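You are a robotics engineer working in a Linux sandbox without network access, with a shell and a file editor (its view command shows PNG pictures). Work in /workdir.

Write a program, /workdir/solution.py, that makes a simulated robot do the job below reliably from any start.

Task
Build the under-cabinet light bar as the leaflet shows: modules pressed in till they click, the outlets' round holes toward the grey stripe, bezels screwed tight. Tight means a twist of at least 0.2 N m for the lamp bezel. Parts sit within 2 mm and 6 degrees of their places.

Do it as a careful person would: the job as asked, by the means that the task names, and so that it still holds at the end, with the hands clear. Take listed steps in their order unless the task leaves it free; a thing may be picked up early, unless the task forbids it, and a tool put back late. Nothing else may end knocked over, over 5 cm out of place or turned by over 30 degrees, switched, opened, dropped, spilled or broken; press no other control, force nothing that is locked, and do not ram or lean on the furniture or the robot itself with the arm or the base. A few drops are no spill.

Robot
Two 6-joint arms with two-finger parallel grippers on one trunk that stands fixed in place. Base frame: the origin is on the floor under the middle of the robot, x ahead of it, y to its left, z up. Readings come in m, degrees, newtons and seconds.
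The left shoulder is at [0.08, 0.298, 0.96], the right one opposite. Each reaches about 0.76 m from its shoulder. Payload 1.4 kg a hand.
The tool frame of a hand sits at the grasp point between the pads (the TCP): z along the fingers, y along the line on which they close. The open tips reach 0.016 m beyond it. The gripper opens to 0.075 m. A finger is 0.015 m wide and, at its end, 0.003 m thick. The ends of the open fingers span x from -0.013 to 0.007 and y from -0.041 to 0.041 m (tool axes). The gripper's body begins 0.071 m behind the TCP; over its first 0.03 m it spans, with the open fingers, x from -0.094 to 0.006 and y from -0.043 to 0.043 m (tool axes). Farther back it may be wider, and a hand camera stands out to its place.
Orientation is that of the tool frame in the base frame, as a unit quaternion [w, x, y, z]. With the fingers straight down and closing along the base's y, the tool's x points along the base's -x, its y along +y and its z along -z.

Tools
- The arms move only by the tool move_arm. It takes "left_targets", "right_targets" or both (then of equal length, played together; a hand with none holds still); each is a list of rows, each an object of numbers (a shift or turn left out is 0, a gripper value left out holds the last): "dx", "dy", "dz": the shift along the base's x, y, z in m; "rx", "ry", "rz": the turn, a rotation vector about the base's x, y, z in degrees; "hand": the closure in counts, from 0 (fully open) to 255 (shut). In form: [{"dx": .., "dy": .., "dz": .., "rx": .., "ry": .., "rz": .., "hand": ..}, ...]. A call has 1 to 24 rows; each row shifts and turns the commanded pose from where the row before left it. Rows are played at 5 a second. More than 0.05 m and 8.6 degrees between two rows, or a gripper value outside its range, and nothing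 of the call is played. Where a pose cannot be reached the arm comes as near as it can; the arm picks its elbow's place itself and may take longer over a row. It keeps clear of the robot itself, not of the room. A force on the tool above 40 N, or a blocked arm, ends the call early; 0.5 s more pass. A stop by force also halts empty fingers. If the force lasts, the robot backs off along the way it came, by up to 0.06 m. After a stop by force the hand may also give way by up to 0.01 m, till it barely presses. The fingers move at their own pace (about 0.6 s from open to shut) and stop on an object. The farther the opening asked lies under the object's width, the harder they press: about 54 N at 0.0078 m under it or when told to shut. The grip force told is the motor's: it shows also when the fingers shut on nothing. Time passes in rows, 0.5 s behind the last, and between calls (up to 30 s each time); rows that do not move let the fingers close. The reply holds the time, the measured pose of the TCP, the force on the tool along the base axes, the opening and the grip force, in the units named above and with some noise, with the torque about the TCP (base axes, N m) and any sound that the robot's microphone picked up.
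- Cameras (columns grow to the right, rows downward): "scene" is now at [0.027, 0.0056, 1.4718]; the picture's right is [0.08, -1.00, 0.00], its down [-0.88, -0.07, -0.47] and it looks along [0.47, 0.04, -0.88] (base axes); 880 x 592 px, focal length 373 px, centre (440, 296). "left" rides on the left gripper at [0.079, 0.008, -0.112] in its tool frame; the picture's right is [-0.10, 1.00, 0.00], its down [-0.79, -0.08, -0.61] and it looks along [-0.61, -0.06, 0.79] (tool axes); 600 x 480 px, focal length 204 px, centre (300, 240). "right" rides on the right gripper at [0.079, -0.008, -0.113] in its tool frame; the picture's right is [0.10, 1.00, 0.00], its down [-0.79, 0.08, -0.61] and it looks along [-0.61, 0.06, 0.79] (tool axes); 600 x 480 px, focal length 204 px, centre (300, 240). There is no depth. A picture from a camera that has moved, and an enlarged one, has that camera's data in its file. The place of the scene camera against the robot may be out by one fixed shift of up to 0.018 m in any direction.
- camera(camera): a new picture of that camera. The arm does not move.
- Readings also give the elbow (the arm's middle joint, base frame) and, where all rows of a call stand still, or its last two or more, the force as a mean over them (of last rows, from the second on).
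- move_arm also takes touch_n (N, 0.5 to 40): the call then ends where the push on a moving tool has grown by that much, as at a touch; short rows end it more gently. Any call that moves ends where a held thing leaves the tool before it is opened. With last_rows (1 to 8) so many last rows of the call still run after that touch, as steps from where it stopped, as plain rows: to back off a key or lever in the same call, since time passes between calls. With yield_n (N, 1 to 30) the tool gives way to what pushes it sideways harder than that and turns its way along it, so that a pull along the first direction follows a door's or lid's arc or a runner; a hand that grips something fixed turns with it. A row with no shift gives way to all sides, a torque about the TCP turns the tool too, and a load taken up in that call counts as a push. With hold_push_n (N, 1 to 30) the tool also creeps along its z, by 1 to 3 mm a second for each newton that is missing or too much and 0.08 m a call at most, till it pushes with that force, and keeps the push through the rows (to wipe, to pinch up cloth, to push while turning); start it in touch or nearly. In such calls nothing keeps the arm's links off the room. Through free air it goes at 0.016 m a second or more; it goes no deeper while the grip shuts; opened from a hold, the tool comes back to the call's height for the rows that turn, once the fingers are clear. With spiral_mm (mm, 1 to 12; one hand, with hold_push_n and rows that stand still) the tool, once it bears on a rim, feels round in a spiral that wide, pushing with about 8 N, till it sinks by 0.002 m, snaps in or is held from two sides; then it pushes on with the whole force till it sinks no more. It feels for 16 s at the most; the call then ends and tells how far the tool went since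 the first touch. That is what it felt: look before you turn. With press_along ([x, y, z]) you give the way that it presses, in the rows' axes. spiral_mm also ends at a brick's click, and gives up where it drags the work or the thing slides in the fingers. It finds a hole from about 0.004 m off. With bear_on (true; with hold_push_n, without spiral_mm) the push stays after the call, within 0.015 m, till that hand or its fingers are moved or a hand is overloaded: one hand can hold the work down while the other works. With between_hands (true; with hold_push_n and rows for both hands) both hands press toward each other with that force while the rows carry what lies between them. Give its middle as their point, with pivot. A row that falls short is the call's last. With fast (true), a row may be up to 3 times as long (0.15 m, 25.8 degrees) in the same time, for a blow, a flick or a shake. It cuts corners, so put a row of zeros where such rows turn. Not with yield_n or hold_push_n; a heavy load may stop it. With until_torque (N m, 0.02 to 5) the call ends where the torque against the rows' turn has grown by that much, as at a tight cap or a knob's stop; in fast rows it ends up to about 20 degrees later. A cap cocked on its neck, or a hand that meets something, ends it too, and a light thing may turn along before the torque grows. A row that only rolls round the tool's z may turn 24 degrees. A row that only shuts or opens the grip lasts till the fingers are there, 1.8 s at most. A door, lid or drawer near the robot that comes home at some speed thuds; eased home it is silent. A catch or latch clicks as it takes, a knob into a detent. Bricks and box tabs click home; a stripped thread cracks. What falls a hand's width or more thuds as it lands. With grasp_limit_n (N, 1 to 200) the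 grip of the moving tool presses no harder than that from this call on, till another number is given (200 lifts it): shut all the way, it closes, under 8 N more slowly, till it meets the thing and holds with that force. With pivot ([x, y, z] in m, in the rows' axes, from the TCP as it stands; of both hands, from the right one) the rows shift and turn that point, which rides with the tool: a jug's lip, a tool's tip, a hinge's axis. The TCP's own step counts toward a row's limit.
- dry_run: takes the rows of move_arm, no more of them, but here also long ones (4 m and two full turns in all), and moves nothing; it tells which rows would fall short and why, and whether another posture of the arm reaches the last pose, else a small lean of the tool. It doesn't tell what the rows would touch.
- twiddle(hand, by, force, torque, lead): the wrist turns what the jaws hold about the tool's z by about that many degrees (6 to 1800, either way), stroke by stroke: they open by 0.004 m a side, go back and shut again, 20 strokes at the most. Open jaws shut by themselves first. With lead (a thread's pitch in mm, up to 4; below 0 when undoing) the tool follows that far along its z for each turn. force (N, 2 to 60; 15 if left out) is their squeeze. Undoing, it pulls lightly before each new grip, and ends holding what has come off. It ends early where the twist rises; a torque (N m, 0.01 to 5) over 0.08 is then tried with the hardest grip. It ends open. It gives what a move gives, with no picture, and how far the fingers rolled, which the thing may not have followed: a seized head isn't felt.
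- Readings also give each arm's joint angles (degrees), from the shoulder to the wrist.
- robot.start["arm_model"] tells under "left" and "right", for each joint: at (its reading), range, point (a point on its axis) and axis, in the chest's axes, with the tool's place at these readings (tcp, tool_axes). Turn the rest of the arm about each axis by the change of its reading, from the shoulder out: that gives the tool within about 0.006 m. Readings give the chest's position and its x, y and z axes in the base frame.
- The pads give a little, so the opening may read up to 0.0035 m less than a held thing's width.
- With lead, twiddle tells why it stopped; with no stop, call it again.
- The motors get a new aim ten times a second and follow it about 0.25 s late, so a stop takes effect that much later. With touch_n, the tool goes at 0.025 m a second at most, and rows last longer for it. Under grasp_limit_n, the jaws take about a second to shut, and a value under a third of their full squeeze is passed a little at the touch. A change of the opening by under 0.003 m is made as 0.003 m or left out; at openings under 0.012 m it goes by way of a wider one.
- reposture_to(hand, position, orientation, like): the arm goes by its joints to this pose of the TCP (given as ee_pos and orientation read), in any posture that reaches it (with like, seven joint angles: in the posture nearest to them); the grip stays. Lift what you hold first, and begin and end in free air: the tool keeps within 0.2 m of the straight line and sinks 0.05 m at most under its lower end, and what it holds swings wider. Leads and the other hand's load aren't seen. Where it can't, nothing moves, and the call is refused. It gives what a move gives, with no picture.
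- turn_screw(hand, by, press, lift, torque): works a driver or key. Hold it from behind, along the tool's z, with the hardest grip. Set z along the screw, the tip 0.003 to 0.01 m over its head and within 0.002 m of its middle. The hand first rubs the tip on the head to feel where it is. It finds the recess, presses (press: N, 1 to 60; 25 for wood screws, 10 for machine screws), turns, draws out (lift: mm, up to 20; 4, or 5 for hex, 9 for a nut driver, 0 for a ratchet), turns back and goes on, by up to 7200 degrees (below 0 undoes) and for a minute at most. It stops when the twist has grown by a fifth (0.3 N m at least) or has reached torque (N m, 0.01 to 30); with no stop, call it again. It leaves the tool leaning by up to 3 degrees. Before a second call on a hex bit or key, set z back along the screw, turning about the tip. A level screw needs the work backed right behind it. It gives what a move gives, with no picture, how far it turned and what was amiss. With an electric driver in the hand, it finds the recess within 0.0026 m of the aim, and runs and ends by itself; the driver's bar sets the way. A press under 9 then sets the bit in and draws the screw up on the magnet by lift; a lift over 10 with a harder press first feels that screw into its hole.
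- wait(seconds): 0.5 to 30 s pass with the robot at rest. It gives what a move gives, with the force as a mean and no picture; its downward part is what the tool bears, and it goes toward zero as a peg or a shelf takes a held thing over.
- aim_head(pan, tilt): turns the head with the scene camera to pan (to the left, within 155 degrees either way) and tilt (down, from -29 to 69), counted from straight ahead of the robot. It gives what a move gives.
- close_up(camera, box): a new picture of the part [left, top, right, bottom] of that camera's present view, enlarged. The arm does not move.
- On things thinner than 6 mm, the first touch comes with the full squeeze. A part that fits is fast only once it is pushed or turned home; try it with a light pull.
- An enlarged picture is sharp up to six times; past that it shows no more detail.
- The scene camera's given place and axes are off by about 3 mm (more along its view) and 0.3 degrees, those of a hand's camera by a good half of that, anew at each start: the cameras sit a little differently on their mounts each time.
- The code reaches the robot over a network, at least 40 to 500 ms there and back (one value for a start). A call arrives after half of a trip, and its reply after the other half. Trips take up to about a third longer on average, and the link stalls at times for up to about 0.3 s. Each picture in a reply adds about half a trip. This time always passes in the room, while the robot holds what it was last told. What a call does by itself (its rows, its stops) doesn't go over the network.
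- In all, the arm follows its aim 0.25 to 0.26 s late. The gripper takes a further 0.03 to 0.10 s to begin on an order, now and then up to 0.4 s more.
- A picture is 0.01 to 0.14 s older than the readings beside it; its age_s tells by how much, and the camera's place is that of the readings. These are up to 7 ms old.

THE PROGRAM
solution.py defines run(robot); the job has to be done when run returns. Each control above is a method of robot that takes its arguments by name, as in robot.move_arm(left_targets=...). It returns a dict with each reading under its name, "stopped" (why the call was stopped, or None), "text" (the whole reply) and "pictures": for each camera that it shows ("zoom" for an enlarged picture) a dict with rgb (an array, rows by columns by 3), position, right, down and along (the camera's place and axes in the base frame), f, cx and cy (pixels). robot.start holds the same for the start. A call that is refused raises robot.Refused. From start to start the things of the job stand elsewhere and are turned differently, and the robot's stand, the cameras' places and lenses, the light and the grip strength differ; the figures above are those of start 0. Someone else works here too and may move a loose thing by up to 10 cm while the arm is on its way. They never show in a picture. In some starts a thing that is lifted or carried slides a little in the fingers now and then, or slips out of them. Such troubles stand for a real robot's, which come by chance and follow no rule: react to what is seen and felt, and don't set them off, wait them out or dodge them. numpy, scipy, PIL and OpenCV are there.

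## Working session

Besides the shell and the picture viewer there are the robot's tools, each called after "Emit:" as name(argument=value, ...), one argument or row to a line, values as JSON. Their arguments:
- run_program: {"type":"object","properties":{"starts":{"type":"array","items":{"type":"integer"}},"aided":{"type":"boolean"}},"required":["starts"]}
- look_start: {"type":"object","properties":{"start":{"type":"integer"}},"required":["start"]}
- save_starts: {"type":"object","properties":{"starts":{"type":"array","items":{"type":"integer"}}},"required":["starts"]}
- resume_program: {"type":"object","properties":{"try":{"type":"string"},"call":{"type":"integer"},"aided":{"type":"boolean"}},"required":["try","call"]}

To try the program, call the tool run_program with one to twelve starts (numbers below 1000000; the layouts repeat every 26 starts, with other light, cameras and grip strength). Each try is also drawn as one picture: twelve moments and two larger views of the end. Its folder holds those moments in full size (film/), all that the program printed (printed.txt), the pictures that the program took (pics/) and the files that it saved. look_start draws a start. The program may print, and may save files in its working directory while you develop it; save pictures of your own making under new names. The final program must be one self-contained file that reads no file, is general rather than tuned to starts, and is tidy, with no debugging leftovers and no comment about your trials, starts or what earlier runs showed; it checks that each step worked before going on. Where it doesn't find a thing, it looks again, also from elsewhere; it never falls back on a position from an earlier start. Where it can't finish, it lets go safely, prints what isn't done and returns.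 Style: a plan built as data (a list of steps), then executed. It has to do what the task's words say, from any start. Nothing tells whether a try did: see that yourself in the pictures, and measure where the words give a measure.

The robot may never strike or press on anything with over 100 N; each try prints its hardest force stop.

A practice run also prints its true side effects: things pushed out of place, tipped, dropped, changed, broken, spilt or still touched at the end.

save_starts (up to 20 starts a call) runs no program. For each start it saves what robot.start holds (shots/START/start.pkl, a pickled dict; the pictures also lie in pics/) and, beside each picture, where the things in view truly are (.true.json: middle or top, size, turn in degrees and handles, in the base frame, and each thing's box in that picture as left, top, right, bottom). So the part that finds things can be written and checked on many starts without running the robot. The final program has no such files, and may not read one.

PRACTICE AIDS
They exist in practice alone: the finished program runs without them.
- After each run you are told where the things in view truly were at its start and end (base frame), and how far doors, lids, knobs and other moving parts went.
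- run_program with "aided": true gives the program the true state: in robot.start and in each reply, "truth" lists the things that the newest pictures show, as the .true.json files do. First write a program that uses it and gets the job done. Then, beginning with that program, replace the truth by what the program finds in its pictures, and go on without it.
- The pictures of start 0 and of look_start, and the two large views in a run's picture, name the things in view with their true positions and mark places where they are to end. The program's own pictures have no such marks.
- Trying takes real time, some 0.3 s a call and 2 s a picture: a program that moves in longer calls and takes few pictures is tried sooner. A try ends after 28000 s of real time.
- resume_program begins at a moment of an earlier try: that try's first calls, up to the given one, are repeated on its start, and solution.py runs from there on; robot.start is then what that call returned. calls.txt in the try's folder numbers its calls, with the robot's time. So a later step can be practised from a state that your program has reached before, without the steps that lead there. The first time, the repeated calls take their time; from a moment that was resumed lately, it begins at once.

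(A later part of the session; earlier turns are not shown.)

```bash
cd /workdir; cat src/h_bench.py src/i_handler.py
```

```text
# ---------------------------------------------------------------- keeping track of the table

CALIBRATION_VIEWS = [(0.45, 0.16, 0.88, -10, 15), (0.56, 0.16, 0.88, -20, 38), (0.50, 0.18, 0.87, 40, 15),
                     (0.47, 0.20, 0.87, -85, 20), (0.36, 0.17, 0.87, -30, 25), (0.46, 0.16, 0.86, -20, 0)]
HIGH_VIEWS = [(0.42, 0.2, 0.9, -15, 0), (0.52, 0.2, 0.95, -15, 18), (0.3, 0.12, 0.92, -75, 10)]
HEAD_AIMS = [(0, 56), (10, 50), (-10, 62)]
TILES = list(itertools.product([(0.5, 0.84), (0.18, 0.53)], [(0.15, 0.58), (-0.2, 0.2), (-0.58, -0.15)]))
NUDGED = (1.5, 1.5, 0.3)
FOUND, CLEAR, HOUSING_FOUND = 0.42, 0.62, 0.56
CLEARANCE, UNSEEN = 28 * MM, 25 * MM


def mirrored(side, x, y, z, heading, tilt):
    """A tool pose that is given for the left arm, for either arm."""
    sign = 1 if side == "left" else -1
    return frame((x, y * sign, z), attitude(heading * sign, tilt))


class Bench:
    """Knows what lies where, and moves the hands about above it."""

    def __init__(self, robot):
        self.robot, self.tracker = robot, Tracker()
        self.arms = {side: Arm(robot, self.tracker, side) for side in SIDES}
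        self.arm, self.calibrated = self.arms[SIDES[0]], False
        self.needed, self.parts, self.missed = collections.Counter(), [], collections.deque(maxlen=5)
        self.clutter, self.leaflet, self.mishaps = None, None, []

    def things(self, *without):
        loose = [(SHAPES[part.form], part.pose) for part in self.parts if part not in without]
        return [(self.tracker.built, self.tracker.bar()), (LEAFLET, self.leaflet), *loose]

    def room(self, *without, built=None):
        """The table without some of the parts, and with the housing as it is or will be built."""
        shifts = {side: self.tracker.state[SHIFT_STATE[side]] * MM for side in SIDES}
        more = [(built, self.tracker.bar())] if built else []
        return Room(self.clutter, self.things(*without) + more, self.mishaps, shifts)

    def calibrate(self):
        """Finds the housing and uses it to learn the arms' and cameras' errors."""
        tracker, arms = self.tracker, list(self.arms.values())
        move_both(*arms, *(arm.sweep(PARK_JOINTS[arm.side]) for arm in arms))
        for pan, tilt in HEAD_AIMS:
            self.robot.aim_head(pan=pan, tilt=tilt)
            picture = self.head_picture()
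            tracker.place_bar(find_bar(overhead([picture], picture.read), BAR), (30, 30, 5))
            if tracker.fit([picture], "bar", 6) >= 0.5:
                break
        else:
            raise Trouble("the housing isn't to be seen")
        fitted = collections.Counter()
        for view in CALIBRATION_VIEWS:
            move_both(*arms, *(arm.sweep(arm.wanted(mirrored(arm.side, *view))) for arm in arms))
            for arm in arms:
                span, rolls = [(40, np.arange(-8, 9, 2)), (25, np.arange(-6, 7, 2)), (20, (0,)), (10, (0,))][
                    min(3, fitted[arm.side])]
                fitted[arm.side] += tracker.fit([arm.picture()], "bar", span, rolls, least=0.6) >= 0.6
        move_both(*arms, *(arm.sweep(PARK_JOINTS[arm.side]) for arm in arms))
        log("calibrated", dict(fitted), tracker.state[BAR_STATE], tracker.state[SCENE_STATE])  #D
        if min(fitted[side] for side in SIDES) < 3:
            tracker.reset()
            raise Trouble("the hand cameras don't make out the housing")
        self.calibrated = True

    def head_picture(self):
        return Picture("scene", self.robot.camera(camera="scene")["pictures"]["scene"])

    def head_view(self):
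        """The table as the head sees it, in detail. The housing's place is brought up to date."""
        tracker, whole = self.tracker, self.head_picture()
        pictures, eye = [whole], tracker.camera(whole)
        for xs, ys in TILES:
            corners = whole.project(apply(inverse(eye), list(itertools.product(xs, ys, (TABLE_Z, BAR_Z)))))
            low, high = (np.clip(corner, 0, whole.size).round() for corner in (corners.min(0), corners.max(0)))
            pictures.append(Picture("scene", enlarge(self.robot, "scene", low, high)))
        view, fresh = overhead(pictures, eye), tracker.twin()
        fresh.place_bar(find_bar(view, tracker.built, round(yaw_of(tracker.bar()))), (8, 8, 1.5))
        tracker.loosen(BAR_STATE, (3, 3, 0.7))
        shares = fresh.fit(pictures, "bar", 14), tracker.fit(pictures, "bar", 14)
        log("head: bar %.2f %.2f" % shares, fresh.state[BAR_STATE], tracker.state[BAR_STATE])  #D
        if shares[0] > shares[1] + 0.03:
            tracker.state, tracker.cov = fresh.state, fresh.cov
        if tracker.built is BAR:
            tracker.state[BAR_STATE][2] = yaw_by_stripe(view, tracker.bar())
        return view

    def hand_views(self):
        """Stretches of the table as the hand cameras see them from high up."""
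        for view, side in itertools.product(HIGH_VIEWS, SIDES):
            arm = self.call_up(side)
            self.travel(arm, mirrored(side, *view))
            whole = arm.picture()
            self.tracker.fit([whole], "bar", 14, least=0.7)
            boxes = [(whole.size * (left, 0), whole.size * (left + 0.5, 0.5)) for left in (0.05, 0.45)]
            halves = [Picture(side, enlarge(self.robot, side, *box)) for box in boxes]
            yield overhead(halves, self.tracker.camera(whole))

    def misses(self, part):
        """How often such a part was sought in vain at this place."""
        return sum(other.kind == part.kind and other.near(part, 12 * MM) for other in self.missed)

    def lacking(self):
        return self.needed - collections.Counter(part.kind for part in self.parts if self.misses(part) < 2)

    def note_parts(self, found):
        """Adds the new ones among the parts found, as far as they are needed."""
        known = self.parts + [part for part in found if not any(part.near(other, 28 * MM) for other in self.parts)]
        known.sort(key=lambda part: (self.misses(part), not part.checked))
        self.parts = [part for kind, count in self.needed.items()
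                      for part in [other for other in known if other.kind == kind][:count]]
        log("survey", len(found), *["%s(%d,%d)%s" % (p.form, *p.pose[:2, 3] * 1000, "" if p.sure else "?" if p.checked else "!") for p in self.parts])  #D

    def note_strays(self, view):
        """Seeks what is still lacking as having fallen, near where the last trouble was."""
        self.parts = [part for part in self.parts if self.misses(part) < 2]
        for kind in self.lacking():
            strays = find_strays(view, kind, self.things(), (self.mishaps or [self.tracker.bar()])[-1][:2, 3])
            self.note_parts([part for part in strays if self.misses(part) < 2][:1])

    def survey(self):
        """Looks for all parts that are still to be fitted: with the head, and if need be with the hands."""
        for arm in self.arms.values():
            self.park(arm)
        self.tracker.forget()
        view = self.head_view()
        bar = self.tracker.bar()
        found = find_parts(view, bar)
        for part in found:
            part.checked = self.clutter is None or any(old.checked and old.near(part, 12 * MM) for old in self.parts)
        self.parts, self.leaflet = [part for part in self.parts if not part.standing], find_leaflet(view, bar)
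        self.note_parts(found)
        self.note_strays(view)
        self.clutter = find_clutter(view, bar, found + self.parts)
        keep(view.rgb, "survey")  #D
        views = self.hand_views()
        while self.lacking() and (view := next(views, None)):
            keep(view.rgb, "survey")  #D
            self.note_parts(find_parts(view, self.tracker.bar()))
            self.note_strays(view)

    def travel(self, arm, goal):
        """Goes up as far as is needed to clear things, across, and straight down to the goal."""
        tracker, room, start = self.tracker, self.room(), arm.pose()
        if norm((goal - start)[:2, 3]) > 60 * MM:
            room.top = room.top.clip(TABLE_Z + UNSEEN)
        points, loaded = [finger_points(arm.gap), body_points(arm.side)], tracker.holder == arm.side
        if loaded:
            points += [apply(tracker.part(), hull) for hull in tracker.shape.hulls]
        for level in np.arange(min(start[2, 3], goal[2, 3], 0.96), 0.97, 0.012):
            ends = raised(start, max(0, level - start[2, 3])), raised(goal, max(8 * MM, level - goal[2, 3]))
            way = np.array([tracker.tool(arm.side, q, 0) for q in np.linspace(*map(arm.wanted, ends), 60)])
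            if room.headroom(way, np.vstack(points), 12).min() > CLEARANCE:
                break
        if level > start[2, 3] + 2 * MM:
            arm.go(ends[0], 15 * MM, rest=2)
        arm.follow(arm.sweep(arm.wanted(ends[1]), arm.wanted(ends[0]), pace=0.5 if loaded else 0.8), rest=2)
        arm.follow(arm.line(goal, ends[1], 10 * MM))

    def park(self, arm):
        if abs(arm.q - PARK_JOINTS[arm.side]).max() > 8:
            self.travel(arm, self.tracker.tool(arm.side, PARK_JOINTS[arm.side], 0))

    def call_up(self, side):
        """One arm, with the other one out of its way."""
        self.park(self.arms[SIDES[side == SIDES[0]]])
        self.arm = self.arms[side]
        return self.arm

    def find_housing(self, pictures, spot):
        """Fits the housing near its known place; a fit that is far off at a spot in view must be clearly better."""
        tracker, far = self.tracker, self.tracker.twin()
        share = tracker.fit(pictures, "bar", 8, least=HOUSING_FOUND)
        if tracker.holder and 0.05 < share < 0.78:
            far.loosen(BAR_STATE, (4, 4, 1))
            other = far.fit(pictures, "bar", 22, (-4, -2, 0, 2, 4), HOUSING_FOUND, max(0.65, share + 0.06))
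            jump = norm(apply(far.seen(pictures[0], "bar") @ inverse(tracker.seen(pictures[0], "bar")), spot) - spot)
            log("  far %.2f %.2f jump %.1f" % (share, other, jump * 1000))  #D
            if other > share + np.interp(jump / MM, (0, 10), (0.01, 0.06)):
                tracker.state, tracker.cov, share = far.state, far.cov, other
        return share

    def look(self, arm, span, wide=False, rolls=(0,)):
        """Fits the followed part, and in a wide look the housing too.

        Returns the enlarged picture and the shares of the part's and the housing's edges that were found.
        """
        tracker, corners = self.tracker, self.tracker.shape.corners
        pictures = [arm.picture()] if wide else []
        middle = apply(tracker.seen(arm.view(), "part"), corners.mean(0))
        pictures.append(arm.picture(middle, 0.05 if wide else np.ptp(corners, axis=0).max() / 2 + (10 + span) * MM))
        housing = self.find_housing(pictures, middle) if wide else 0.0
        share = tracker.fit(pictures[-1:], "part", span, rolls, least=FOUND)
        shown(tracker, pictures, share, housing, wide)  #D
        return pictures[-1], share, housing

    def viewpoints(self, place, axis=None):
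        """Arms and poses that show a place from several sides; an axis is one to look along."""
        room, options = self.room(), []
        for side, back in itertools.product(SIDES, (-0.08, -0.04, 0.0, 0.05, 0.1, 0.15, 0.2)):
            away, mount = outward(side, place), self.tracker.mounts[side]
            angles = np.array(list(itertools.product(heading_of(away) + np.arange(-90, 91, 15), (-10, 5, 20, 35, 50))))
            poses = np.array([frame(place[:3, 3] - back * away + (0, 0, 0.09), attitude(*pair)) for pair in angles])
            eyes, seen = poses @ mount, (np.linalg.inv(poses) @ place)[:, :3, 3]
            rays = unit(place[:3, 3] - eyes[:, :3, 3])
            sights = place[:3, 3] - np.arange(0.06, 0.18, 0.01)[:, None, None] * rays
            costs = room.cost(side, poses, OPEN) + 20 * abs(back) - (0 if axis is None else 8 * abs(rays @ axis))
            costs += 6 * hand_shape(OPEN).hides(seen, mount[:3, 3], 6 * MM) + 3 * (abs(angles[:, 1] - 20) > 20)
            costs += 8 * (room.height(sights, 4) > sights[..., 2]).any(0)
            costs += NOWHERE * ((rays * eyes[:, :3, 2]).sum(1) < 0.77)
            options += [(cost, side, pose, ray) for cost, pose, ray in zip(costs, poses, rays) if cost < 20]
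        options.sort(key=lambda option: option[0])
        while options:
            _, side, pose, ray = options[0]
            yield side, pose
            options = [option for option in options if option[3] @ ray < 0.9]
# ---------------------------------------------------------------- taking up and setting down

GRIP = {"cover": 40, "reflector": 25, "lens": 25, "bezel": 25}
FULL_GRIP = 200


def squeezed(form, held):
    """Where a part ends up in the tool frame once the pads have squared and centred it."""
    closing = held[1, :3] * (1, 1, 0)
    if form not in ROUND:
        closing[0 if form in ONE_WAY else abs(closing[:2]).argmin()] = 0
    swing = np.cross(held[:3, :3] @ unit(closing), (0, 1, 0))
    rotation = rot(unit(swing) * math.asin(min(1.0, norm(swing)))) @ held[:3, :3]
    pinch = np.array([0, 0, PINCH_HEIGHT[form] + 4]) * MM
    return frame(apply(held, pinch) * (1, 0, 1) - rotation @ pinch, rotation)


def likeliest_form(tracker, picture, part):
    """The form and pose that account for the most edges; what was thought so far counts a little more."""
    view, options = overhead([picture], tracker.camera(picture)), []
    blockers = [(tracker.built, inverse(view.read) @ tracker.bar(), 1 * MM)]
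    for _, guess in [(0, part), *match_forms(view, part.kind, *part.middle[:2], 24, blockers)]:
        probe = tracker.twin()
        probe.follow(WHOLE.get(guess.form, SHAPES[guess.form]), guess.pose, (3, 3, 0.3, 1, 1, 4))
        share = probe.fit([picture], "part", 6, least=0.3)
        merit = (share - 1 / 3) * probe.edges(picture, "part")[:, 7].sum()
        log("  examine", guess.form, rel(guess.pose)[[0, 1, 5]], "%.2f %.2f %.1f" % (_, share, merit))  #D
        merit = merit * (1.1 if guess.form == part.form else 1) + 5 * (guess is part)
        options.append((merit, guess.form, probe.part()))
    return max(options, key=lambda option: option[0])[1:]


class Handler(Bench):
    """Takes parts up and sets them down."""

    def __init__(self, robot, plan):
        super().__init__(robot)
        self.plan, self.step = plan, plan[0]
        self.held, self.held_gap, self.sweeps_left = None, 0.0, 6

    def sight(self, arm, part):
        """Finds a loose part exactly. Tells whether it lies as was thought."""
        rolls = (0,) if part.form in ROUND else (-6, -3, 0, 3, 6)
        picture, share, _ = self.look(arm, 14, wide=True, rolls=rolls)
        if share < FOUND:
            self.missed.append(part)
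            if part.standing:
                part.checked = False
            else:
                self.parts.remove(part)
            raise Trouble(f"the {part.kind} isn't where it was")
        pose = self.tracker.part()
        sense = facing(part.form, picture, self.tracker.seen(picture, "part"))
        log("  sighted", part.form, rel(inverse(part.pose) @ pose), "facing %.2f" % sense)  #D
        moved, part.pose = norm(pose[:3, 3] - part.pose[:3, 3]), pose
        return part.weigh(sense) and part.sure and moved < 10 * MM

    def watch(self, part):
        unrest = (0.1, 0, 0) if part.standing else (1, 1.5, 1.5) if part.form in FALLS else (3, 4, 4)
        self.tracker.follow(SHAPES[part.form], part.pose, (6, 6, *unrest, 0 if part.form in ROUND else 5))

    def examine(self, arm, part):
        """Tries all the ways in which a part can lie. It is checked once that bears out what was thought."""
        tracker = self.tracker
        tracker.forget()
        tracker.fit([arm.picture()], "bar", 8, least=0.7)
        picture = arm.picture(apply(inverse(tracker.camera(arm.view())), part.middle), 0.07)
        stash(self, part, picture)  #D
        form, pose = likeliest_form(tracker, picture, part)
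        part.checked, part.belief = form == part.form, 0.0
        part.form, part.pose = form, upright(*pose[:2, 3], TABLE_Z, yaw_of(pose))

    def inspect(self, part):
        """Looks at a part from close by till it is clear how it lies and which way it faces.

        If that stays in doubt, the likeliest way is taken; taking it up and fitting it then put that to the test.
        """
        axis = part.pose[:3, 1] if part.form == "cover" else None
        for side, pose in itertools.islice(self.viewpoints(part.pose, axis), 5):
            arm = self.call_up(side)
            arm.spread(OPEN)
            self.travel(arm, pose)
            if not part.checked:
                self.examine(arm, part)
            self.watch(part)
            self.sight(arm, part)
            if part.sure:
                return
        log("  GUESSED", part.form)  #D
        part.checked, part.belief = True, 0.6

    def take(self, part, grasp):
        """Takes up a part. Returns the arm, or nothing if the part turned out to lie otherwise."""
        arm, tracker, form = self.call_up(grasp.side), self.tracker, part.form
        hold = grasp_pose(form, grasp.heading, grasp.tilt, grasp.bank, grasp.short)
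        away = turn(2, grasp.heading) @ turn(0, grasp.bank)[:, 2]
        top = height_of(form) - PINCH_HEIGHT[form] * MM
        square = is_square(form, grasp)

        def tool(up):
            return tracker.part() @ shifted(hold, up * away)

        self.watch(part)
        arm.spread(grasp.opening)
        self.travel(arm, tool(top + 22 * MM))
        if not self.sight(arm, part):
            return None
        self.settle(arm, tool(top + 6 * MM), (4, 2.5, 5))
        arm.go(tool(0), 5 * MM)
        self.look(arm, 3)
        self.settle(arm, tool(0), (1.8 if grasp.tilt > 44 else 3, 3.5, 3.5 if form in FALLS else 1.7))
        if not square:
            arm.shut(6)
        arm.shut(GRIP.get(part.kind, FULL_GRIP))
        log("  shut", "%.1f" % (arm.gap * 1000))  #D
        if not -4.5 * MM < arm.gap - width_of(form, grasp.heading) < 2 * MM:
            part.checked = False
            raise Trouble(f"the fingers didn't get hold of the {part.kind}")
        spread = (1.5, 1.5, 1.5, 1.5, 1.5, 1.5) if square else (6, 4, 4, 4, 8, 4)
        tracker.follow(SHAPES[form], squeezed(form, inverse(arm.pose()) @ tracker.part()), spread, arm.side)
        self.parts.remove(part)
        self.held, self.held_gap = part, arm.gap
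        arm.rise(25 * MM)
        self.check_hold(arm, 4 if square else 12)
        return arm

    def settle(self, arm, pose, within):
        """Comes down on a pose till the tool is so near (mm): along the heading, the closing line and upward."""
        axes = np.array([np.cross(pose[:3, 1], (0, 0, 1)), pose[:3, 1], (0, 0, 1)])
        for tries in range(7):
            miss = axes @ (arm.pose() - pose)[:3, 3] / MM
            log("  settle", miss)  #D
            if (abs(miss) < np.array(within) * (1 + 0.2 * max(0, tries - 1))).all():
                return
            if miss[2] < -0.7 * within[2]:
                arm.go(raised(pose, 8 * MM), 6 * MM, rest=1)
            arm.go(pose, 6 * MM)
        raise Trouble(f"the {arm.side} hand doesn't come to rest where it should")

    def find_held(self, arm, span=4):
        """Finds how the part lies in the fingers now, and tells whether that worked."""
        if self.look(arm, span)[1] >= 0.55:
            return True
        self.tracker.loosen(PART_STATE, (5, 5, 5, 6, 6, 6))
        return self.look(arm, 14, rolls=(-10, 0, 10))[1] >= FOUND

    def check_hold(self, arm, span=4):
        if arm.gap < self.held_gap - 5 * MM or not self.find_held(arm, span):
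            raise Trouble(f"the {self.held.kind} isn't in the fingers as it should be")

    def tool_for(self, pose):
        """The tool's pose that gives the held part this one."""
        return pose @ inverse(self.tracker.part())

    def probe(self, arm, built):
        """A twin of the tracker, to look past the held part at another one."""
        tracker, probe = self.tracker, self.tracker.twin()
        probe.built = built.joined(tracker.shape, inverse(tracker.bar()) @ arm.pose() @ tracker.part())
        return probe

    def release(self, arm, by=9 * MM):
        """Lets go; the tracker goes on following the part."""
        tracker = self.tracker
        arm.relax()
        pose = arm.pose() @ tracker.part()
        arm.spread(min(OPEN, arm.gap + by))
        tracker.follow(tracker.shape, pose, (1.5, 1.5, 1.5, 2, 2, 2))
        self.held = None

    def set_down(self, arm, place):
        part, tracker = self.held, self.tracker
        self.travel(arm, self.tool_for(raised(place, 16 * MM)))
        tracker.loosen(PART_STATE, np.ones(6))
        self.find_held(arm)
        arm.go(self.tool_for(raised(place, 3 * MM)), 4 * MM, rest=1)
        arm.bear([(self.tool_for(place), force * DOWN) for force in (1, 2, 3)], tracker.part()[:3, 3], rest=2)
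        self.release(arm, OPENING[part.form] * MM - arm.gap)
        pose = tracker.part()
        log("  set down", rel(inverse(place) @ pose))  #D
        part.checked &= lean_of(place) < 5
        if lean_of(place) > 45 and part.form in FALLS:
            then = FALLS[part.form].then
            part.form, pose = then, pose @ SHAPES[part.form].rest @ inverse(SHAPES[then].rest)
        part.pose = upright(*pose[:2, 3], TABLE_Z, yaw_of(pose))
        self.parts.append(part)
        arm.rise(TABLE_Z + height_of(part.form) + 31 * MM - arm.pose()[2, 3])

    def put_by(self, arm, step=None):
        """Sets the held part down where it can be taken up well; a fallen one turned, if this hold allows it."""
        step = step or next(other for other in [self.step, *reversed(self.plan)] if other.kind == self.held.kind)
        room, bar, form, held = self.room(), self.tracker.bar(), self.held.form, self.tracker.part()
        if form in FALLS:
            costs, places = turn_costs(room, arm.side, form, bar, inverse(held)[None])
            log("  turn cost %.1f" % costs.min(initial=NOWHERE))  #D
            if costs.min(initial=NOWHERE) < NOWHERE:
                return self.set_down(arm, places[costs.argmin()])
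        onward = onward_costs(room, step, form, bar)
        for lean in (0, 6, 12, 20):
            cost, place = choose_spot(room, bar, arm.side, form, held, onward, lean)
            if lean: log("  LEAN", lean, cost)  #D
            if cost < NOWHERE:
                return self.set_down(arm, place)
        log("  ANY SPOT")  #D
        return self.set_down(arm, any_spot(room, bar, arm.side, form, held))

    def choose(self, step):
        """The part that suits a step best, and the grasp for it."""
        bar, options = self.tracker.bar(), []
        for part in self.parts:
            if part.kind == step.kind:
                room = self.room(part)
                grasp = choose_grasp(room, part.form, part.pose, onward_costs(room, step, part.form, bar))
                options.append((grasp.cost - 6 * part.pose[1, 3], part, grasp))
        if not options:
            raise Trouble(f"no {step.kind} was found")
        _, part, grasp = min(options, key=lambda option: option[0])
        log("choose", part.form, rel(part.pose)[[0, 1, 5]], grasp.side, np.array([grasp.cost, grasp.opening * 1000, *grasp[3:]]))  #D
        return part, grasp

    def any_grasp(self, part, *without, built=None):
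        return choose_grasp(self.room(part, *without, built=built), part.form, part.pose, dict.fromkeys(SIDES, 0))

    def make_way(self, part):
        """Moves a neighbour away that keeps the hands from a part."""
        near = [other for other in self.parts if other is not part and other.near(part, 0.12)]
        for others in itertools.chain(*(itertools.combinations(near, count) for count in (1, 2, 3))):
            if self.any_grasp(part, *others).cost < NOWHERE:
                other = min(others, key=self.any_grasp)
                grasp = self.any_grasp(other)
                log("make way", other.form, rel(other.pose)[[0, 1, 5]], grasp)  #D
                if grasp.cost < NOWHERE:
                    return self.bring_near(other, grasp)
        raise Trouble(f"the {part.kind} is out of reach")

    def go_for(self, part, grasp):
        """Does what comes next to get a part into a hand. Returns the arm once it holds the part."""
        if not part.sure:
            return self.inspect(part)
        if grasp.cost >= NOWHERE:
            return self.make_way(part)
        return self.take(part, grasp)

    def bring_near(self, part, grasp):
        """Does what comes next to move a part before the housing."""
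        if arm := self.go_for(part, grasp):
            self.put_by(arm)

    def hemmed_in(self):
        """The parts that could later be reached only close over loosely stacked ones, with grasps for now."""
        for part in self.parts:
            if part.pose[0, 3] > self.tracker.bar()[0, 3] and part.form in (*LOOSE, "bezel"):
                now, later = self.any_grasp(part), self.any_grasp(part, built=STACKS)
                if now.cost >= NOWHERE or later.cost > now.cost + 2.5:
                    log("gather", part.kind, rel(part.pose)[:2], now.cost, later.cost)  #D
                    yield part, now

    def gather(self):
        """Brings the hemmed-in parts before the housing."""
        for _ in range(12):
            part, grasp = next(self.hemmed_in(), (None, None))
            if part is None:
                return
            self.bring_near(part, grasp)

    def fetch(self, step):
        """Gets a part into a hand as a step or errand needs it. Returns the arm and the part's best like turn."""
        if easiest_of(onward_costs(self.room(*self.parts), step, step.kind, self.tracker.bar())) >= NOWHERE:
            raise Trouble(f"the place for the {step.kind} is out of reach")
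        for _ in range(16):
            part, grasp = self.choose(step)
            arm = self.go_for(part, grasp)
            if arm is None:
                continue
            if part.form in FALLS:
                self.put_by(arm, step)
                continue
            room, bar, folds = self.room(), self.tracker.bar(), SYMMETRY[step.kind]
            turns = np.array([upright(0, 0, 0, 360 * k / folds) for k in range(folds)])
            costs = step.costs(room, arm.side, bar, turns @ inverse(self.tracker.part()))
            allowed = detour_cost(step.kind, onward_costs(room, step, step.kind, bar))
            allowed += (grasp.tilt / 30) ** 2 + 1 + 3 * part.set_downs
            log("  mount cost %.1f of %.1f" % (costs.min(), allowed), "held", rel(inverse(grasp_pose(step.kind, grasp.heading - skew_of(step.kind, grasp.heading), grasp.tilt)) @ inverse(self.tracker.part())))  #D
            deep = apply(inverse(self.tracker.part()), TIP)[2] < LOWEST_PINCH.get(step.kind, 0) * MM
            if costs.min() < allowed and is_square(step.kind, grasp) and not deep:
                return arm, turns[costs.argmin()]
            self.put_by(arm, step)
            part.set_downs += 1
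        raise Trouble(f"no good hold on the {step.kind} was found")

    def sweeps(self, built):
        """Errands for the round parts that will hardly be within reach once the housing has this shape."""
        bar = self.tracker.bar()
        for part in self.parts:
            if part.pose[0, 3] > bar[0, 3] and part.form in ROUND:
                hardship = functools.partial(hardship_of, self.room(part, built=built), part.form)
                if hardship(part.pose) > 10:
                    sweep = Sweep(self.room(part), bar, part, hardship)
                    log("far", part.kind, rel(part.pose)[:2], hardship(part.pose), [len(w) for w in sweep.ways.values()])  #D
                    if easiest_of(onward_costs(sweep.room, sweep, sweep.kind, bar)) < 25:
                        yield sweep

    def sweep(self, arm, sweep):
        """Lowers the held cover behind a far part, and draws that nearer."""
        tracker, part = self.tracker, sweep.part
        _, start, shift = sweep.ways[arm.side][sweep.way_costs(arm.side, inverse(tracker.part())[None]).argmin()]
        log("  sweep", rel(start), shift * 1000)  #D
        self.travel(arm, self.tool_for(raised(start, 25 * MM)))
        tracker.loosen(PART_STATE, np.ones(6))
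        self.check_hold(arm)
        probe = self.probe(arm, tracker.built)
        probe.follow(SHAPES[part.form], part.pose, (6, 6, 0.1, 0, 0, 0))
        picture = arm.picture(apply(probe.seen(arm.view(), "part"), (0, 0, 0)), 0.05)
        share = probe.fit([picture], "part", 14, least=FOUND)
        shown(probe, [picture], share, 0, False)  #D
        if share < FOUND:
            raise Trouble(f"the far {part.kind} isn't where it was")
        start = shifted(start, (probe.part() - part.pose)[:3, 3] * (1, 1, 0))
        log("  swept from", (probe.part() - part.pose)[:3, 3] * 1000)  #D
        arm.go(self.tool_for(start), 5 * MM)
        self.settle(arm, self.tool_for(start), (3, 3, 2))
        for _ in range(2):
            arm.go(self.tool_for(shifted(start, shift)), 3 * MM)
        log("  swept to", rel(inverse(shifted(start, shift)) @ arm.pose() @ tracker.part()), arm.reply[arm.side + "_ft_force"])  #D
        part.pose = shifted(part.pose, shift - SWEEP_GAP * unit(shift))
        arm.rise(30 * MM)
        self.check_hold(arm, 12)

    def draw_in(self):
        """Uses a cover, before it is fitted, to draw in the parts that lie too far out."""
        built = assembled([step for step in self.plan if step.kind not in ROUND])
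        while self.sweeps_left and (sweep := next(self.sweeps(built), None)):
            self.sweeps_left -= 1
            arm, _ = self.fetch(sweep)
            self.sweep(arm, sweep)
            self.put_by(arm)
            self.survey()
```

```bash
cd /workdir; cat src/j_fitter.py
```

```text
# ---------------------------------------------------------------- fitting

SIDE_PUSHES = (1.6, 2.3, 3.0, 3.7, 4.4)
NUDGES = [(0, 0), (0, 0), (-1.5, 1.5), (-1.5, -1.5), (1.5, 0), (-2.5, 0)]
PRESSES = (8, 12, 16, 19, 22, 24, 26, 28, 31, 34)
FEEL = 3.0
TIGHT = 0.3


class Astray(Trouble):
    """A part that was let go isn't in its seat."""


class Fitter(Handler):
    """Fits parts to the housing."""

    @property
    def clicks(self):
        return sum(arm.clicks for arm in self.arms.values())

    def offset(self, arm, seat):
        """The followed part's pose in its seat's axes."""
        tracker = self.tracker
        if tracker.holder == "bar":
            return inverse(seat) @ tracker.part()
        return inverse(tracker.bar() @ seat) @ arm.pose() @ tracker.part()

    def depth(self, arm, seat):
        """How many mm the part still has to sink."""
        return self.offset(arm, seat)[2, 3] / MM

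    def within(self, arm, seat, depth, aside=2.5, lean=5):
        """Whether the part is over its seat and no more than so many mm short of it."""
        offset = self.offset(arm, seat)
        near = -3 * MM < offset[2, 3] < depth * MM and norm(offset[:2, 3]) < aside * MM and lean_of(offset) < lean
        return near and self.tracker.shape is not None

    def entered(self, arm, kind, seat, slack=0.0):
        """Whether the held part is well in its seat."""
        entry = ENTRIES[kind]
        return self.clicks > 0 or self.within(arm, seat, entry.inside, entry.aside + slack, 2 * entry.aside)

    def look_at_work(self, arm, span=4):
        """Finds the housing and the followed part in one look."""
        tracker = self.tracker
        tracker.loosen(BAR_STATE, NUDGED)
        tracker.loosen(PART_STATE, np.ones(6) * bool(self.held))
        picture, part, housing = self.look(arm, span, wide=True)
        if housing < HOUSING_FOUND:
            raise Trouble("the housing isn't where it was")
        if self.held and part < 0.55:
            self.check_hold(arm)
        elif self.held and self.held.kind == "outlet":
            if facing("outlet", picture, tracker.seen(picture, "part")) < -0.4:
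                raise Trouble("the outlet faces the wrong way")
        return part

    def approach(self, arm, pose):
        if norm((arm.pose() - pose)[:2, 3]) > 15 * MM or apart(arm.pose(), pose)[1] > 12:
            self.travel(arm, pose)
        else:
            arm.go(pose, 6 * MM)

    def still_lies(self, arm, seat, base, others):
        """Tells, with the next part in hand, whether the loose part that it is to cover is in its seat."""
        tracker = self.tracker
        self.travel(arm, self.tool_for(raised(tracker.bar() @ seat, (ENTRIES[self.held.kind].height + 42) * MM)))
        self.look_at_work(arm)
        probe = self.probe(arm, assembled(others))
        probe.follow(SHAPES[base.kind], base.seat, (1, 1, 0.7, 1.5, 1.5, 0), "bar")
        picture = arm.picture(apply(probe.seen(arm.view(), "part"), (0, 0, 0)), 0.04)
        share = probe.fit([picture], "part", 2, least=FOUND)
        offset = inverse(base.seat) @ probe.part()
        socket = probe.seen(picture, "bar") @ upright(*base.seat[:2, 3], 0)
        led = colours(picture, socket, patch((-4, 4), (-4, 4), 20.6))
        yellow = np.median(tint(led, np.zeros(3))[2])
        shown(probe, [picture], share, 0, False)  #D
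        log("  beneath", base.kind, "%.2f yellow %.2f" % (share, yellow), rel(offset))  #D
        covered = base.kind == "reflector" or yellow < 0.22
        return covered and share >= FOUND and norm(offset[:3, 3]) < 2.5 * MM and lean_of(offset) < 5

    def lean_in(self, arm, kind, seat, nudge):
        """Dips one edge of the part into its seat, slides it till it meets the wall, and rights it."""
        tracker, entry = self.tracker, ENTRIES[kind]
        axes = tracker.bar()[:3, :3]
        leads, costs = ways_in(self.room(), arm.side, kind, tracker.bar() @ seat, inverse(tracker.part())[None])
        lead, inboard = leads[costs.argmin()], np.zeros(3)
        log("  lead", lead, costs.ravel())  #D
        if kind == "cover":
            lead, inboard = axes[:, 0] * np.sign(axes[0, 0]), -np.sign(seat[1, 3]) * axes[:, 1]
        aside = (nudge[0] * lead + nudge[1] * np.cross((0, 0, 1), lead) * (kind != "cover")) * MM

        def tool(lean, back, up, out=0.0):
            pose = raised(tracker.bar() @ seat, entry.height * MM)
            pose = tipped(pose[:3, 3] + lead * entry.reach * MM, lead, lean * LEAN * np.sign(entry.reach)) @ pose
            return self.tool_for(shifted(pose, aside - (back * lead + up * DOWN + out * inboard) * MM))

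        def bear(*keys):
            arm.bear(keys, tracker.part()[:3, 3])
            log("  bear", rel(inverse(frame(rotation=seat[:3, :3].T)) @ self.offset(arm, seat) @ frame(rotation=seat[:3, :3].T)), np.round(keys[-1][1], 1))  #D
            return (tool(1, -1, -2) - arm.pose())[:3, 3] * (1, 1, 0) / MM, self.depth(arm, seat)

        self.approach(arm, tool(1, entry.back, 14, 4))
        self.look_at_work(arm)
        arm.go(tool(1, entry.back, 4, 4), 3 * MM)
        hug = 1.8 * inboard
        if kind == "cover":
            self.settle(arm, tool(1, entry.back, -1, 3), (2.5, 2.5, 2))
            arm.play(arm.rows(arm.line(tool(1, entry.back, -1)), tracker.part()[:3, 3], hug) + [{}] * 2)
        else:
            arm.go(tool(1, entry.back, -2), 2 * MM, rest=0)
        left, dipped = bear(*[(tool(1, entry.back, -2), hug + share * FEEL * DOWN) for share in (0.3, 0.6, 1)])
        push = 0 * lead
        for strength in SIDE_PUSHES:
            before = left @ lead
            push = lead if kind == "cover" else unit(left + lead * max(1, 4 - before))
            left, depth = bear((tool(1, 0, -2), hug + strength * push + FEEL * DOWN))
            if depth < dipped - 2.5 or left @ lead < -1.2:
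                push = 0 * lead
                break
            if depth < dipped - 0.6 and before - 0.5 < left @ lead < 1.5:
                break
        bear(*[(tool(lean, 0, -2), hug + 1.2 * push + FEEL * DOWN) for lean in (0.67, 0.33, 0)])

    def sink(self, arm, kind, seat, rock=0.0):
        """Lets the part down as far as it goes easily, rocking it by so many degrees."""
        floor, before = ENTRIES[kind].floor, np.inf
        while floor + 1 < self.depth(arm, seat) < before - 0.7:
            before = self.depth(arm, seat)
            pose = raised(self.tracker.bar() @ seat, max(floor, before - 4) * MM)
            ways = [tipped(pose[:3, 3], turn(2, 90 * k)[0], rock) for k in range(4 if rock else 1)] + [np.eye(4)]
            push = (FEEL + 1 + rock) * DOWN
            arm.bear([(self.tool_for(way @ pose), push) for way in ways], self.tracker.part()[:3, 3])
            log("  sunk", rel(self.offset(arm, seat)), rock)  #D
        arm.relax()
        self.look_at_work(arm)
        log("  in?", rel(self.offset(arm, seat)))  #D

    def insert(self, arm, kind, seat):
        """Brings the held part well into its seat."""
        entry = ENTRIES[kind]
        for nudge in NUDGES:
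            self.lean_in(arm, kind, seat, nudge)
            self.sink(arm, kind, seat)
            if not self.entered(arm, kind, seat) and self.within(arm, seat, entry.height + 2):
                self.sink(arm, kind, seat, rock=2.5)
            if self.entered(arm, kind, seat):
                return
            arm.rise((entry.height + 8 - self.depth(arm, seat)) * MM, 4 * MM)
        raise Trouble(f"the {kind} doesn't go into its seat")

    def press(self, arm, pose, point, most=PRESSES[-1]):
        """Pushes down harder and harder till there is a click or the arm can do no more."""
        arm.lag[:] = 0
        push, clicks = FEEL * DOWN, self.clicks
        for force in PRESSES:
            harder = arm.firm_push(pose, point, force)
            if self.clicks > clicks or force > most or (harder - push) @ DOWN < 0.4:
                break
            if not arm.bear([(pose, (push + harder) / 2), (pose, harder)], point, 2, may_stop=True):
                return
            push = harder
            log("  press", force, push, arm.reply[arm.side + "_ft_force"], (arm.pose() - pose)[:3, 3] * 1000, self.clicks)  #D
        arm.bear([(pose, share * push) for share in (0.6, 0.3, 0)], point, 2)

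    def push_home(self, kind, seat, up, most):
        """Presses a part that stands in its seat, so many mm short of home, with the better hand's fingertips."""
        tracker, gap = self.tracker, {"cover": 0, "lamp": 24 * MM}.get(kind, 27 * MM)
        top = {"cover": 30, "lamp": 15.6}.get(kind, 32) * MM
        tip, room = np.array([5, 0, 15.5]) * MM, self.room()
        headings = np.arange(0, 360, 10 if kind in ROUND else 90 if kind in MODULES else 180)
        angles = np.array(list(itertools.product(headings, np.arange(3, 46, 3))))
        poses = np.array([frame((0, 0, top) - attitude(*pair) @ tip, attitude(*pair)) for pair in angles])
        options = [(room.cost(side, raised(tracker.bar() @ seat, 4 * MM) @ poses, gap) + (angles[:, 1] / 20) ** 2
                    + 0.5 * (side != self.arm.side), side) for side in SIDES]
        costs, side = min(options, key=lambda option: option[0].min())
        if costs.min() >= NOWHERE:
            raise Trouble(f"the {kind} can't be pressed")
        arm = self.call_up(side)

        def tool(height):
            return raised(tracker.bar() @ seat, height * MM) @ poses[costs.argmin()]

        arm.spread(gap)
        self.approach(arm, tool(up + 16))
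        self.look_at_work(arm)
        self.settle(arm, tool(up + 5), (3, 1.5, 3))
        arm.go(tool(up), 3 * MM, rest=0)
        for height in np.arange(up, -2, -2):
            arm.bear([(tool(max(0, height)), 4 * DOWN)], tip)
        log("  tips on", angles[costs.argmin()], (arm.pose() - tool(0))[:3, 3] * 1000)  #D
        self.press(arm, tool(0), tip, most)
        arm.rise(30 * MM)

    def inspect_seat(self, arm, kind, seat, play, good, up=0.0, strict=False):
        """Tells whether a part that was let go is no more than so many mm (good) short of its seat.

        Play is how far it can lie off (mm, degrees). In doubt it is looked at from other sides too;
        if it isn't found at all, the tracker stops following it.
        """
        tracker, seen, play = self.tracker, False, np.array(play, float)
        others = (pose for side, pose in self.viewpoints(tracker.bar() @ seat) if side == arm.side)
        for pose in itertools.chain([None], itertools.islice(others, 2)):
            if pose is not None:
                arm.spread(OPEN)
                self.travel(arm, pose)
            if seen:
                tracker.loosen(PART_STATE, play / 2)
            else:
                play *= 1 if pose is None else 1.8
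                tracker.follow(SHAPES[kind], raised(seat, up * MM), play, "bar")
            share = self.look_at_work(arm, 2 * max(play[:3]))
            log("  sits", rel(self.offset(arm, seat)))  #D
            if share >= (CLEAR if strict else FOUND) and self.within(arm, seat, good, 1.8, 3 if strict else 5):
                return True
            seen |= share >= FOUND and self.depth(arm, seat) > -3
        if not seen:
            tracker.forget()
        return False

    def slide_on(self, arm, kind, seat):
        self.insert(arm, kind, seat)
        self.release(arm)
        arm.rise(30 * MM)
        arm.spread(50 * MM)

    def push_flush(self, arm, kind, seat):
        for most in (12, 22, 0):
            if self.inspect_seat(arm, kind, seat, (0.4, 0.6, 6, 1, 1, 0.5), 1.2 if most == 12 else 1.9, 2):
                return
            if not self.within(arm, seat, 20, 3):
                raise Astray("the cover isn't on its rail")
            if most:
                self.push_home(kind, seat, max(0, self.depth(arm, seat)), most)
                arm = self.arm
                arm.spread(50 * MM)
        raise Trouble("the cover doesn't sit flush")

    def press_in(self, arm, kind, seat):
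        self.insert(arm, kind, seat)
        if not self.clicks:
            self.press(arm, self.tool_for(self.tracker.bar() @ seat), self.tracker.part()[:3, 3])
        self.release(arm, 8 * MM)
        arm.rise(30 * MM)

    def click_home(self, arm, kind, seat):
        sits = self.inspect_seat(arm, kind, seat, (0.5, 0.5, 3, 1, 1, 0.5), 5)
        if not sits and not self.clicks:
            raise Astray(f"the {kind} isn't down in its seat")
        if sits and (not self.clicks or self.depth(arm, seat) > 2.5):
            self.push_home(kind, seat, max(1, self.depth(arm, seat)), 22 if self.clicks else PRESSES[-1])
        if not self.clicks:
            raise Trouble(f"the {kind} hasn't clicked")

    def lay_in(self, arm, kind, seat):
        self.insert(arm, kind, seat)
        arm.bear([(self.tool_for(self.tracker.bar() @ seat), FEEL * DOWN)], self.tracker.part()[:3, 3], 2)
        self.release(arm)
        arm.rise(25 * MM)

    def put_over(self, arm, kind, seat):
        """Lowers the held part straight till it rests, and lets go."""
        tracker, entry = self.tracker, ENTRIES[kind]

        def above(height):
            return self.tool_for(raised(tracker.bar() @ seat, height * MM))

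        for _ in range(4):
            self.approach(arm, above(entry.height + 16))
            self.look_at_work(arm)
            self.settle(arm, above(entry.height + 2), (2, 2, 3))
            arm.go(above(entry.floor + 2), 3 * MM, rest=0)
            arm.bear([(above(entry.floor), force * DOWN) for force in (1, 2, 3)], tracker.part()[:3, 3], 2)
            arm.relax()
            self.look_at_work(arm)
            log("  on?", rel(self.offset(arm, seat)))  #D
            if self.entered(arm, kind, seat):
                return self.release(arm, 15 * MM)
            arm.go(above(entry.height + 6), 4 * MM)
        raise Trouble(f"the {kind} doesn't go onto its seat")

    def lay_on(self, arm, kind, seat):
        self.put_over(arm, kind, seat)
        arm.rise(12 * MM)
        self.line_up(arm, seat)

    def swing(self, arm, place, hold):
        """Turns the open fingers round a place on the housing, till they have this pose in its axes."""
        place = self.tracker.bar() @ place
        back = yaw_of(arm.pose() @ inverse(place @ hold))
        angles = np.linspace(back, 0, 2 + int(abs(back) / 7))
        arm.follow([arm.wanted(place @ upright(0, 0, 0, angle) @ hold) for angle in angles])

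    def line_up(self, arm, seat):
        """Shuts the fingers lightly round a lamp and what lies on it, from two sides, to set them in line."""
        tracker, place, opening = self.tracker, upright(*seat[:2, 3], 3 * MM), 58 * MM

        def tool(hold, up=0):
            return raised(tracker.bar() @ place, up * MM) @ hold

        headings, tilt = choose_stroke(self.room(), arm.side, "lamp", tracker.bar() @ place, opening)
        first, second = sorted((grasp_pose("lamp", heading, tilt) for heading in headings[:16][[0, -1]]),
                               key=lambda hold: apart(arm.pose(), tool(hold))[1])
        log("  line up", headings[0], headings[-1], tilt)  #D
        tracker.follow(tracker.shape, seat, (2, 2, 2, 4, 4, 0), "bar")
        arm.spread(opening)
        self.approach(arm, tool(first, 36))
        self.look_at_work(arm)
        self.settle(arm, tool(first, 27), (3, 2.5, 4))
        arm.go(tool(first), 5 * MM)
        for hold in (first, second):
            if hold is second:
                self.swing(arm, place, hold)
            self.settle(arm, tool(hold), (3, 2.5, 2.5))
            arm.shut(6)
            log("  pinched %.1f" % (arm.gap * 1000))  #D
            arm.spread(opening)
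        arm.rise(45 * MM)

    def check_lying(self, arm, kind, seat):
        for strict in (True, True, False):
            if self.inspect_seat(arm, kind, seat, (2, 2, 2, 4, 4, 0), 1.8, strict=strict):
                return
            if not strict or not self.within(arm, seat, 8, 6, 15):
                raise Astray(f"the {kind} lies askew")
            self.line_up(arm, seat)

    def screw_tight(self, arm, kind, seat):
        tracker, place, opening = self.tracker, upright(*seat[:2, 3], 3 * MM), 70 * MM
        tracker.follow(SHAPES[kind], place, np.zeros(6), "bar")
        headings, tilt = choose_stroke(self.room(), arm.side, kind, tracker.bar() @ place, opening)
        log("  stroke", headings[0], headings[-1], tilt)  #D

        def tool(heading):
            return tracker.bar() @ place @ grasp_pose(kind, heading, tilt)

        arm.spread(opening)
        if norm(arm.pose()[:3, 3] - tool(0)[:3, 3]) > 25 * MM:
            self.travel(arm, tool(headings[0]))
        turned, stops = 0.0, 0
        while stops < 2:
            self.swing(arm, place, grasp_pose(kind, headings[0], tilt))
            tracker.loosen(BAR_STATE, (1, 1, 0.3))
            share = tracker.fit([arm.picture()], "bar", 6, least=0.6)
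            arm.shut(22)
            if turned > 1700 or abs(arm.gap - width_of(kind, 0)) > 3 * MM:
                raise Astray("the bezel doesn't come tight")
            start, point = arm.pose(), inverse(grasp_pose(kind, 0, tilt))[:3, 3]
            rows = arm.rows([arm.wanted(tool(heading)) for heading in headings[1:]], point, FEEL * DOWN)
            ran = arm.play(rows + [{}], may_stop=True, until_torque=TIGHT)
            angle = -yaw_of(arm.pose() @ inverse(start))
            turned, stops = turned + angle, 0 if ran else stops + 1 if angle < 20 else 1
            log("  turned %.0f" % turned, "%.2f" % share, tracker.state[BAR_STATE], "gap %.1f" % (arm.gap * 1000), arm.reply[arm.side + "_ft_torque"], (arm.pose() - tool(headings[-1]))[:3, 3] * 1000)  #D
            arm.relax()
            arm.spread(opening)
        arm.rise(35 * MM)
        if not self.inspect_seat(arm, kind, seat, (0.5, 0.5, 3, 2, 2, 0), 1.9):
            raise Trouble("the bezel is stiff before it is down")
```

```bash
cd /workdir; cat src/k_main.py; cat /tmp/c21.py; cat dev/sub.py; cat dev/lc.py
```

```text
# ---------------------------------------------------------------- the job

MOST_TROUBLES = 14


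class Builder(Fitter):
    """Carries out the plan's steps, and picks up again after whatever goes wrong."""

    def __init__(self, robot, plan):
        super().__init__(robot, plan)
        self.done, self.placed = set(), {}
        self.troubles, self.doubts = collections.Counter(), collections.Counter()
        self.informed, self.setbacks = False, (Trouble, ValueError, robot.Refused)

    def open_steps(self):
        return [step for step in self.plan if step.name not in self.done]

    def done_steps(self, but=None):
        return [step for step in self.plan if step.name in self.done and step is not but]

    def take_stock(self):
        self.tracker.built = assembled(self.done_steps())
        self.needed = collections.Counter(step.kind for step in self.open_steps() if step.name not in self.placed)

    def build(self):
        while steps := self.open_steps():
            try:
                if not self.informed:
                    self.regain()
                self.carry_out(steps[0])
                ckpt(self, len(self.done))  #D
            except self.setbacks as trouble:
                print(f"{steps[0].name}: {trouble}")
                self.informed = False
                self.mishaps.append(self.arm.pose())
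                self.troubles[steps[0].name] += 1
                if isinstance(trouble, Astray):
                    self.give_up_seat()
                ckpt(self, "t%d" % sum(self.troubles.values()))  #D
                if self.troubles[steps[0].name] >= MOST_TROUBLES:
                    return

    def carry_out(self, step):
        log("=====", step.name)  #D
        self.step = step
        if step.name in self.placed:
            self.return_to(step)
        else:
            for arm in self.arms.values():
                arm.clicks = 0
            if step.kind in ("lamp", "reflector"):
                self.gather()
            if step.kind == "cover":
                self.draw_in()
            arm, like = self.fetch(step)
            seat = step.seat @ like
            if step.base:
                self.check_base(arm, seat, step.base)
            step.place(self, arm, step.kind, seat)
            self.placed[step.name] = seat
        step.secure(self, self.arm, step.kind, self.placed[step.name])
        del self.placed[step.name]
        self.done.add(step.name)
        self.tracker.forget()
        self.take_stock()
        print(f"{step.name}: done")

    def check_base(self, arm, seat, base):
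        """Takes up the step beneath again, if its part doesn't seem to lie as it was left."""
        if self.doubts[base.name] < 2 and not self.still_lies(arm, seat, base, self.done_steps(but=base)):
            self.doubts[base.name] += 1
            self.done.remove(base.name)
            self.placed[base.name] = base.seat
            raise Trouble(f"the {base.name} needs another look")

    def return_to(self, step):
        """Makes sure that a part that was left in its seat is still there."""
        seat, inside = self.placed[step.name], ENTRIES[step.kind].inside
        side, pose = next(self.viewpoints(self.tracker.bar() @ seat), (None, None))
        if pose is None:
            raise Trouble(f"the {step.kind}'s seat can't be looked at")
        arm = self.call_up(side)
        arm.spread(OPEN)
        self.travel(arm, pose)
        play = (2, 2, inside / 2 + 1, 4, 4, 2)
        if step.kind in LOOSE or self.clicks:
            return
        if not self.inspect_seat(arm, step.kind, seat, play, inside + 0.5, inside / 3):
            raise Astray(f"the {step.kind} lies askew")

    def give_up_seat(self):
        """The part is to be taken up again from where it lies."""
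        if self.tracker.holder == "bar":
            self.parts.append(Part(self.step.kind, self.tracker.bar() @ self.tracker.part(), checked=True))
        del self.placed[self.step.name]

    def free_hand(self):
        """Lets go of whatever is held where it can't fall, and lifts the hand clear."""
        arm, step = self.arm, self.step
        arm.note(self.robot.wait(seconds=1))
        if self.held and arm.gap < self.held_gap - 5 * MM:
            log("LOST", self.held.kind, rel(arm.pose() @ self.tracker.part()))  #D
            if self.held.kind == step.kind and norm(self.offset(arm, step.seat)[:2, 3]) < 25 * MM:
                self.placed[step.name] = step.seat
            self.held = None
            self.tracker.forget()
        if self.held and self.held.kind == step.kind and self.entered(arm, step.kind, step.seat, 1.5):
            self.placed[step.name] = step.seat
            self.release(arm)
        elif self.held:
            self.put_by(arm)
        else:
            arm.spread(min(OPEN, arm.gap + 8 * MM))
        if arm.pose()[2, 3] < BAR_Z + 0.07:
            arm.rise(30 * MM)

    def regain(self):
        """Frees the hands and finds out anew where everything is."""
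        self.free_hand()
        self.take_stock()
        if not self.calibrated:
            self.calibrate()
        self.survey()
        self.informed = True
        if not self.done and not self.troubles: ckpt(self, 0)  #D

    def withdraw(self):
        """Leaves both hands empty and clear of the work."""
        for _ in range(3):
            try:
                self.free_hand()
                if self.calibrated:
                    self.park(self.arm)
                return
            except self.setbacks as trouble:
                print(f"withdrawing: {trouble}")


def make_plan():
    """The leaflet's steps. Seats are in the housing's axes: x away from the grey stripe, y to the left."""
    def seat(y, z, yaw=0):
        return upright(0, y * MM, z * MM, yaw)

    cover, click = (Fitter.slide_on, Fitter.push_flush), (Fitter.press_in, Fitter.click_home)
    plan = [Step("left end cover", "cover", seat(222.75, -30), *cover),
            Step("right end cover", "cover", seat(-222.75, -30, 180), *cover)]
    modules = [("first outlet", "outlet"), ("second outlet", "outlet"), ("USB module", "usb"), ("switch", "switch")]
    plan += [Step(name, kind, seat(y, -21.2, 180), *click) for (name, kind), y in zip(modules, POCKETS)]
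    for kind, z, *how in (("lamp", 0, *click), ("reflector", 16.5, Fitter.lay_in, Fitter.check_lying),
                          ("lens", 23, Fitter.lay_on, Fitter.check_lying),
                          ("bezel", 0, Fitter.put_over, Fitter.screw_tight)):
        bases = plan[-3:] if plan[-1].kind in LOOSE else [None] * 3
        plan += [Step(f"{where} {kind}", kind, seat(y, z), *how, base)
                 for where, y, base in zip(("left", "middle", "right"), SOCKETS, bases)]
    return plan


def run(robot):
    builder = Builder(robot, make_plan())
    builder.build()
    builder.withdraw()
    left = [step.name for step in builder.open_steps()]
    print(f"Not done: {', '.join(left)}." if left else "The light bar is built.")
exec(open('/workdir/dev/lc.py').read())
def log(*a): pass
c=cell('045_start21',0); tr=c.tracker; bar=tr.bar(); c.parts=[]
for step in c.plan:
    room=c.room(); angles,poses=square_grasps(step.kind)
    out=[]
    for side in SIDES:
        cost=step.costs(room,side,bar,poses); k=cost.argmin()
        entry=ENTRIES[step.kind]; seat=bar@step.seat
        rim,hover=(raised(seat,(entry.height+up)*MM) for up in (0,10))
        hover=tipped(hover[:3,3],outward(side,seat),LEAN*np.sign(entry.reach))@hover
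        ok=angles[:,1]<=45
        sp=np.min([room.reach(side,w@poses)[1] for w in (seat,rim,hover)],0); sp[~ok]=-999; j=sp.argmax()
        out.append('%s %.1f h%d t%d | best spare %.1f at h%d t%d (seat %.1f rim %.1f hover %.1f)'%(side[0],cost[k],*angles[k],sp[j],*angles[j],*[room.reach(side,w@poses[j:j+1])[1][0] for w in (seat,rim,hover)]))
    print('%-17s'%step.name,'   '.join(out))
    c.done.add(step.name); c.take_stock()
def sub(p, old, new, n=1):
    p = '/workdir/src/' + p; s = open(p).read(); assert old in s, (p, old); open(p, 'w').write(s.replace(old, new, n))
def between(p, a, b, new):
    p = '/workdir/src/' + p; s = open(p).read(); i = s.index(a); j = len(s) if b is None else s.index(b, i); open(p, 'w').write(s[:i] + new + s[j:])
import sys; sys.path.insert(0,'/workdir/dev')
exec(open('/workdir/dev/replay.py').read())
class Dummy:
    Refused=KeyError
    start=None
def cell(run,k):
    return restore(Dummy(),'/workdir/runs/%s/ck_%s.pkl'%(run,k))
```

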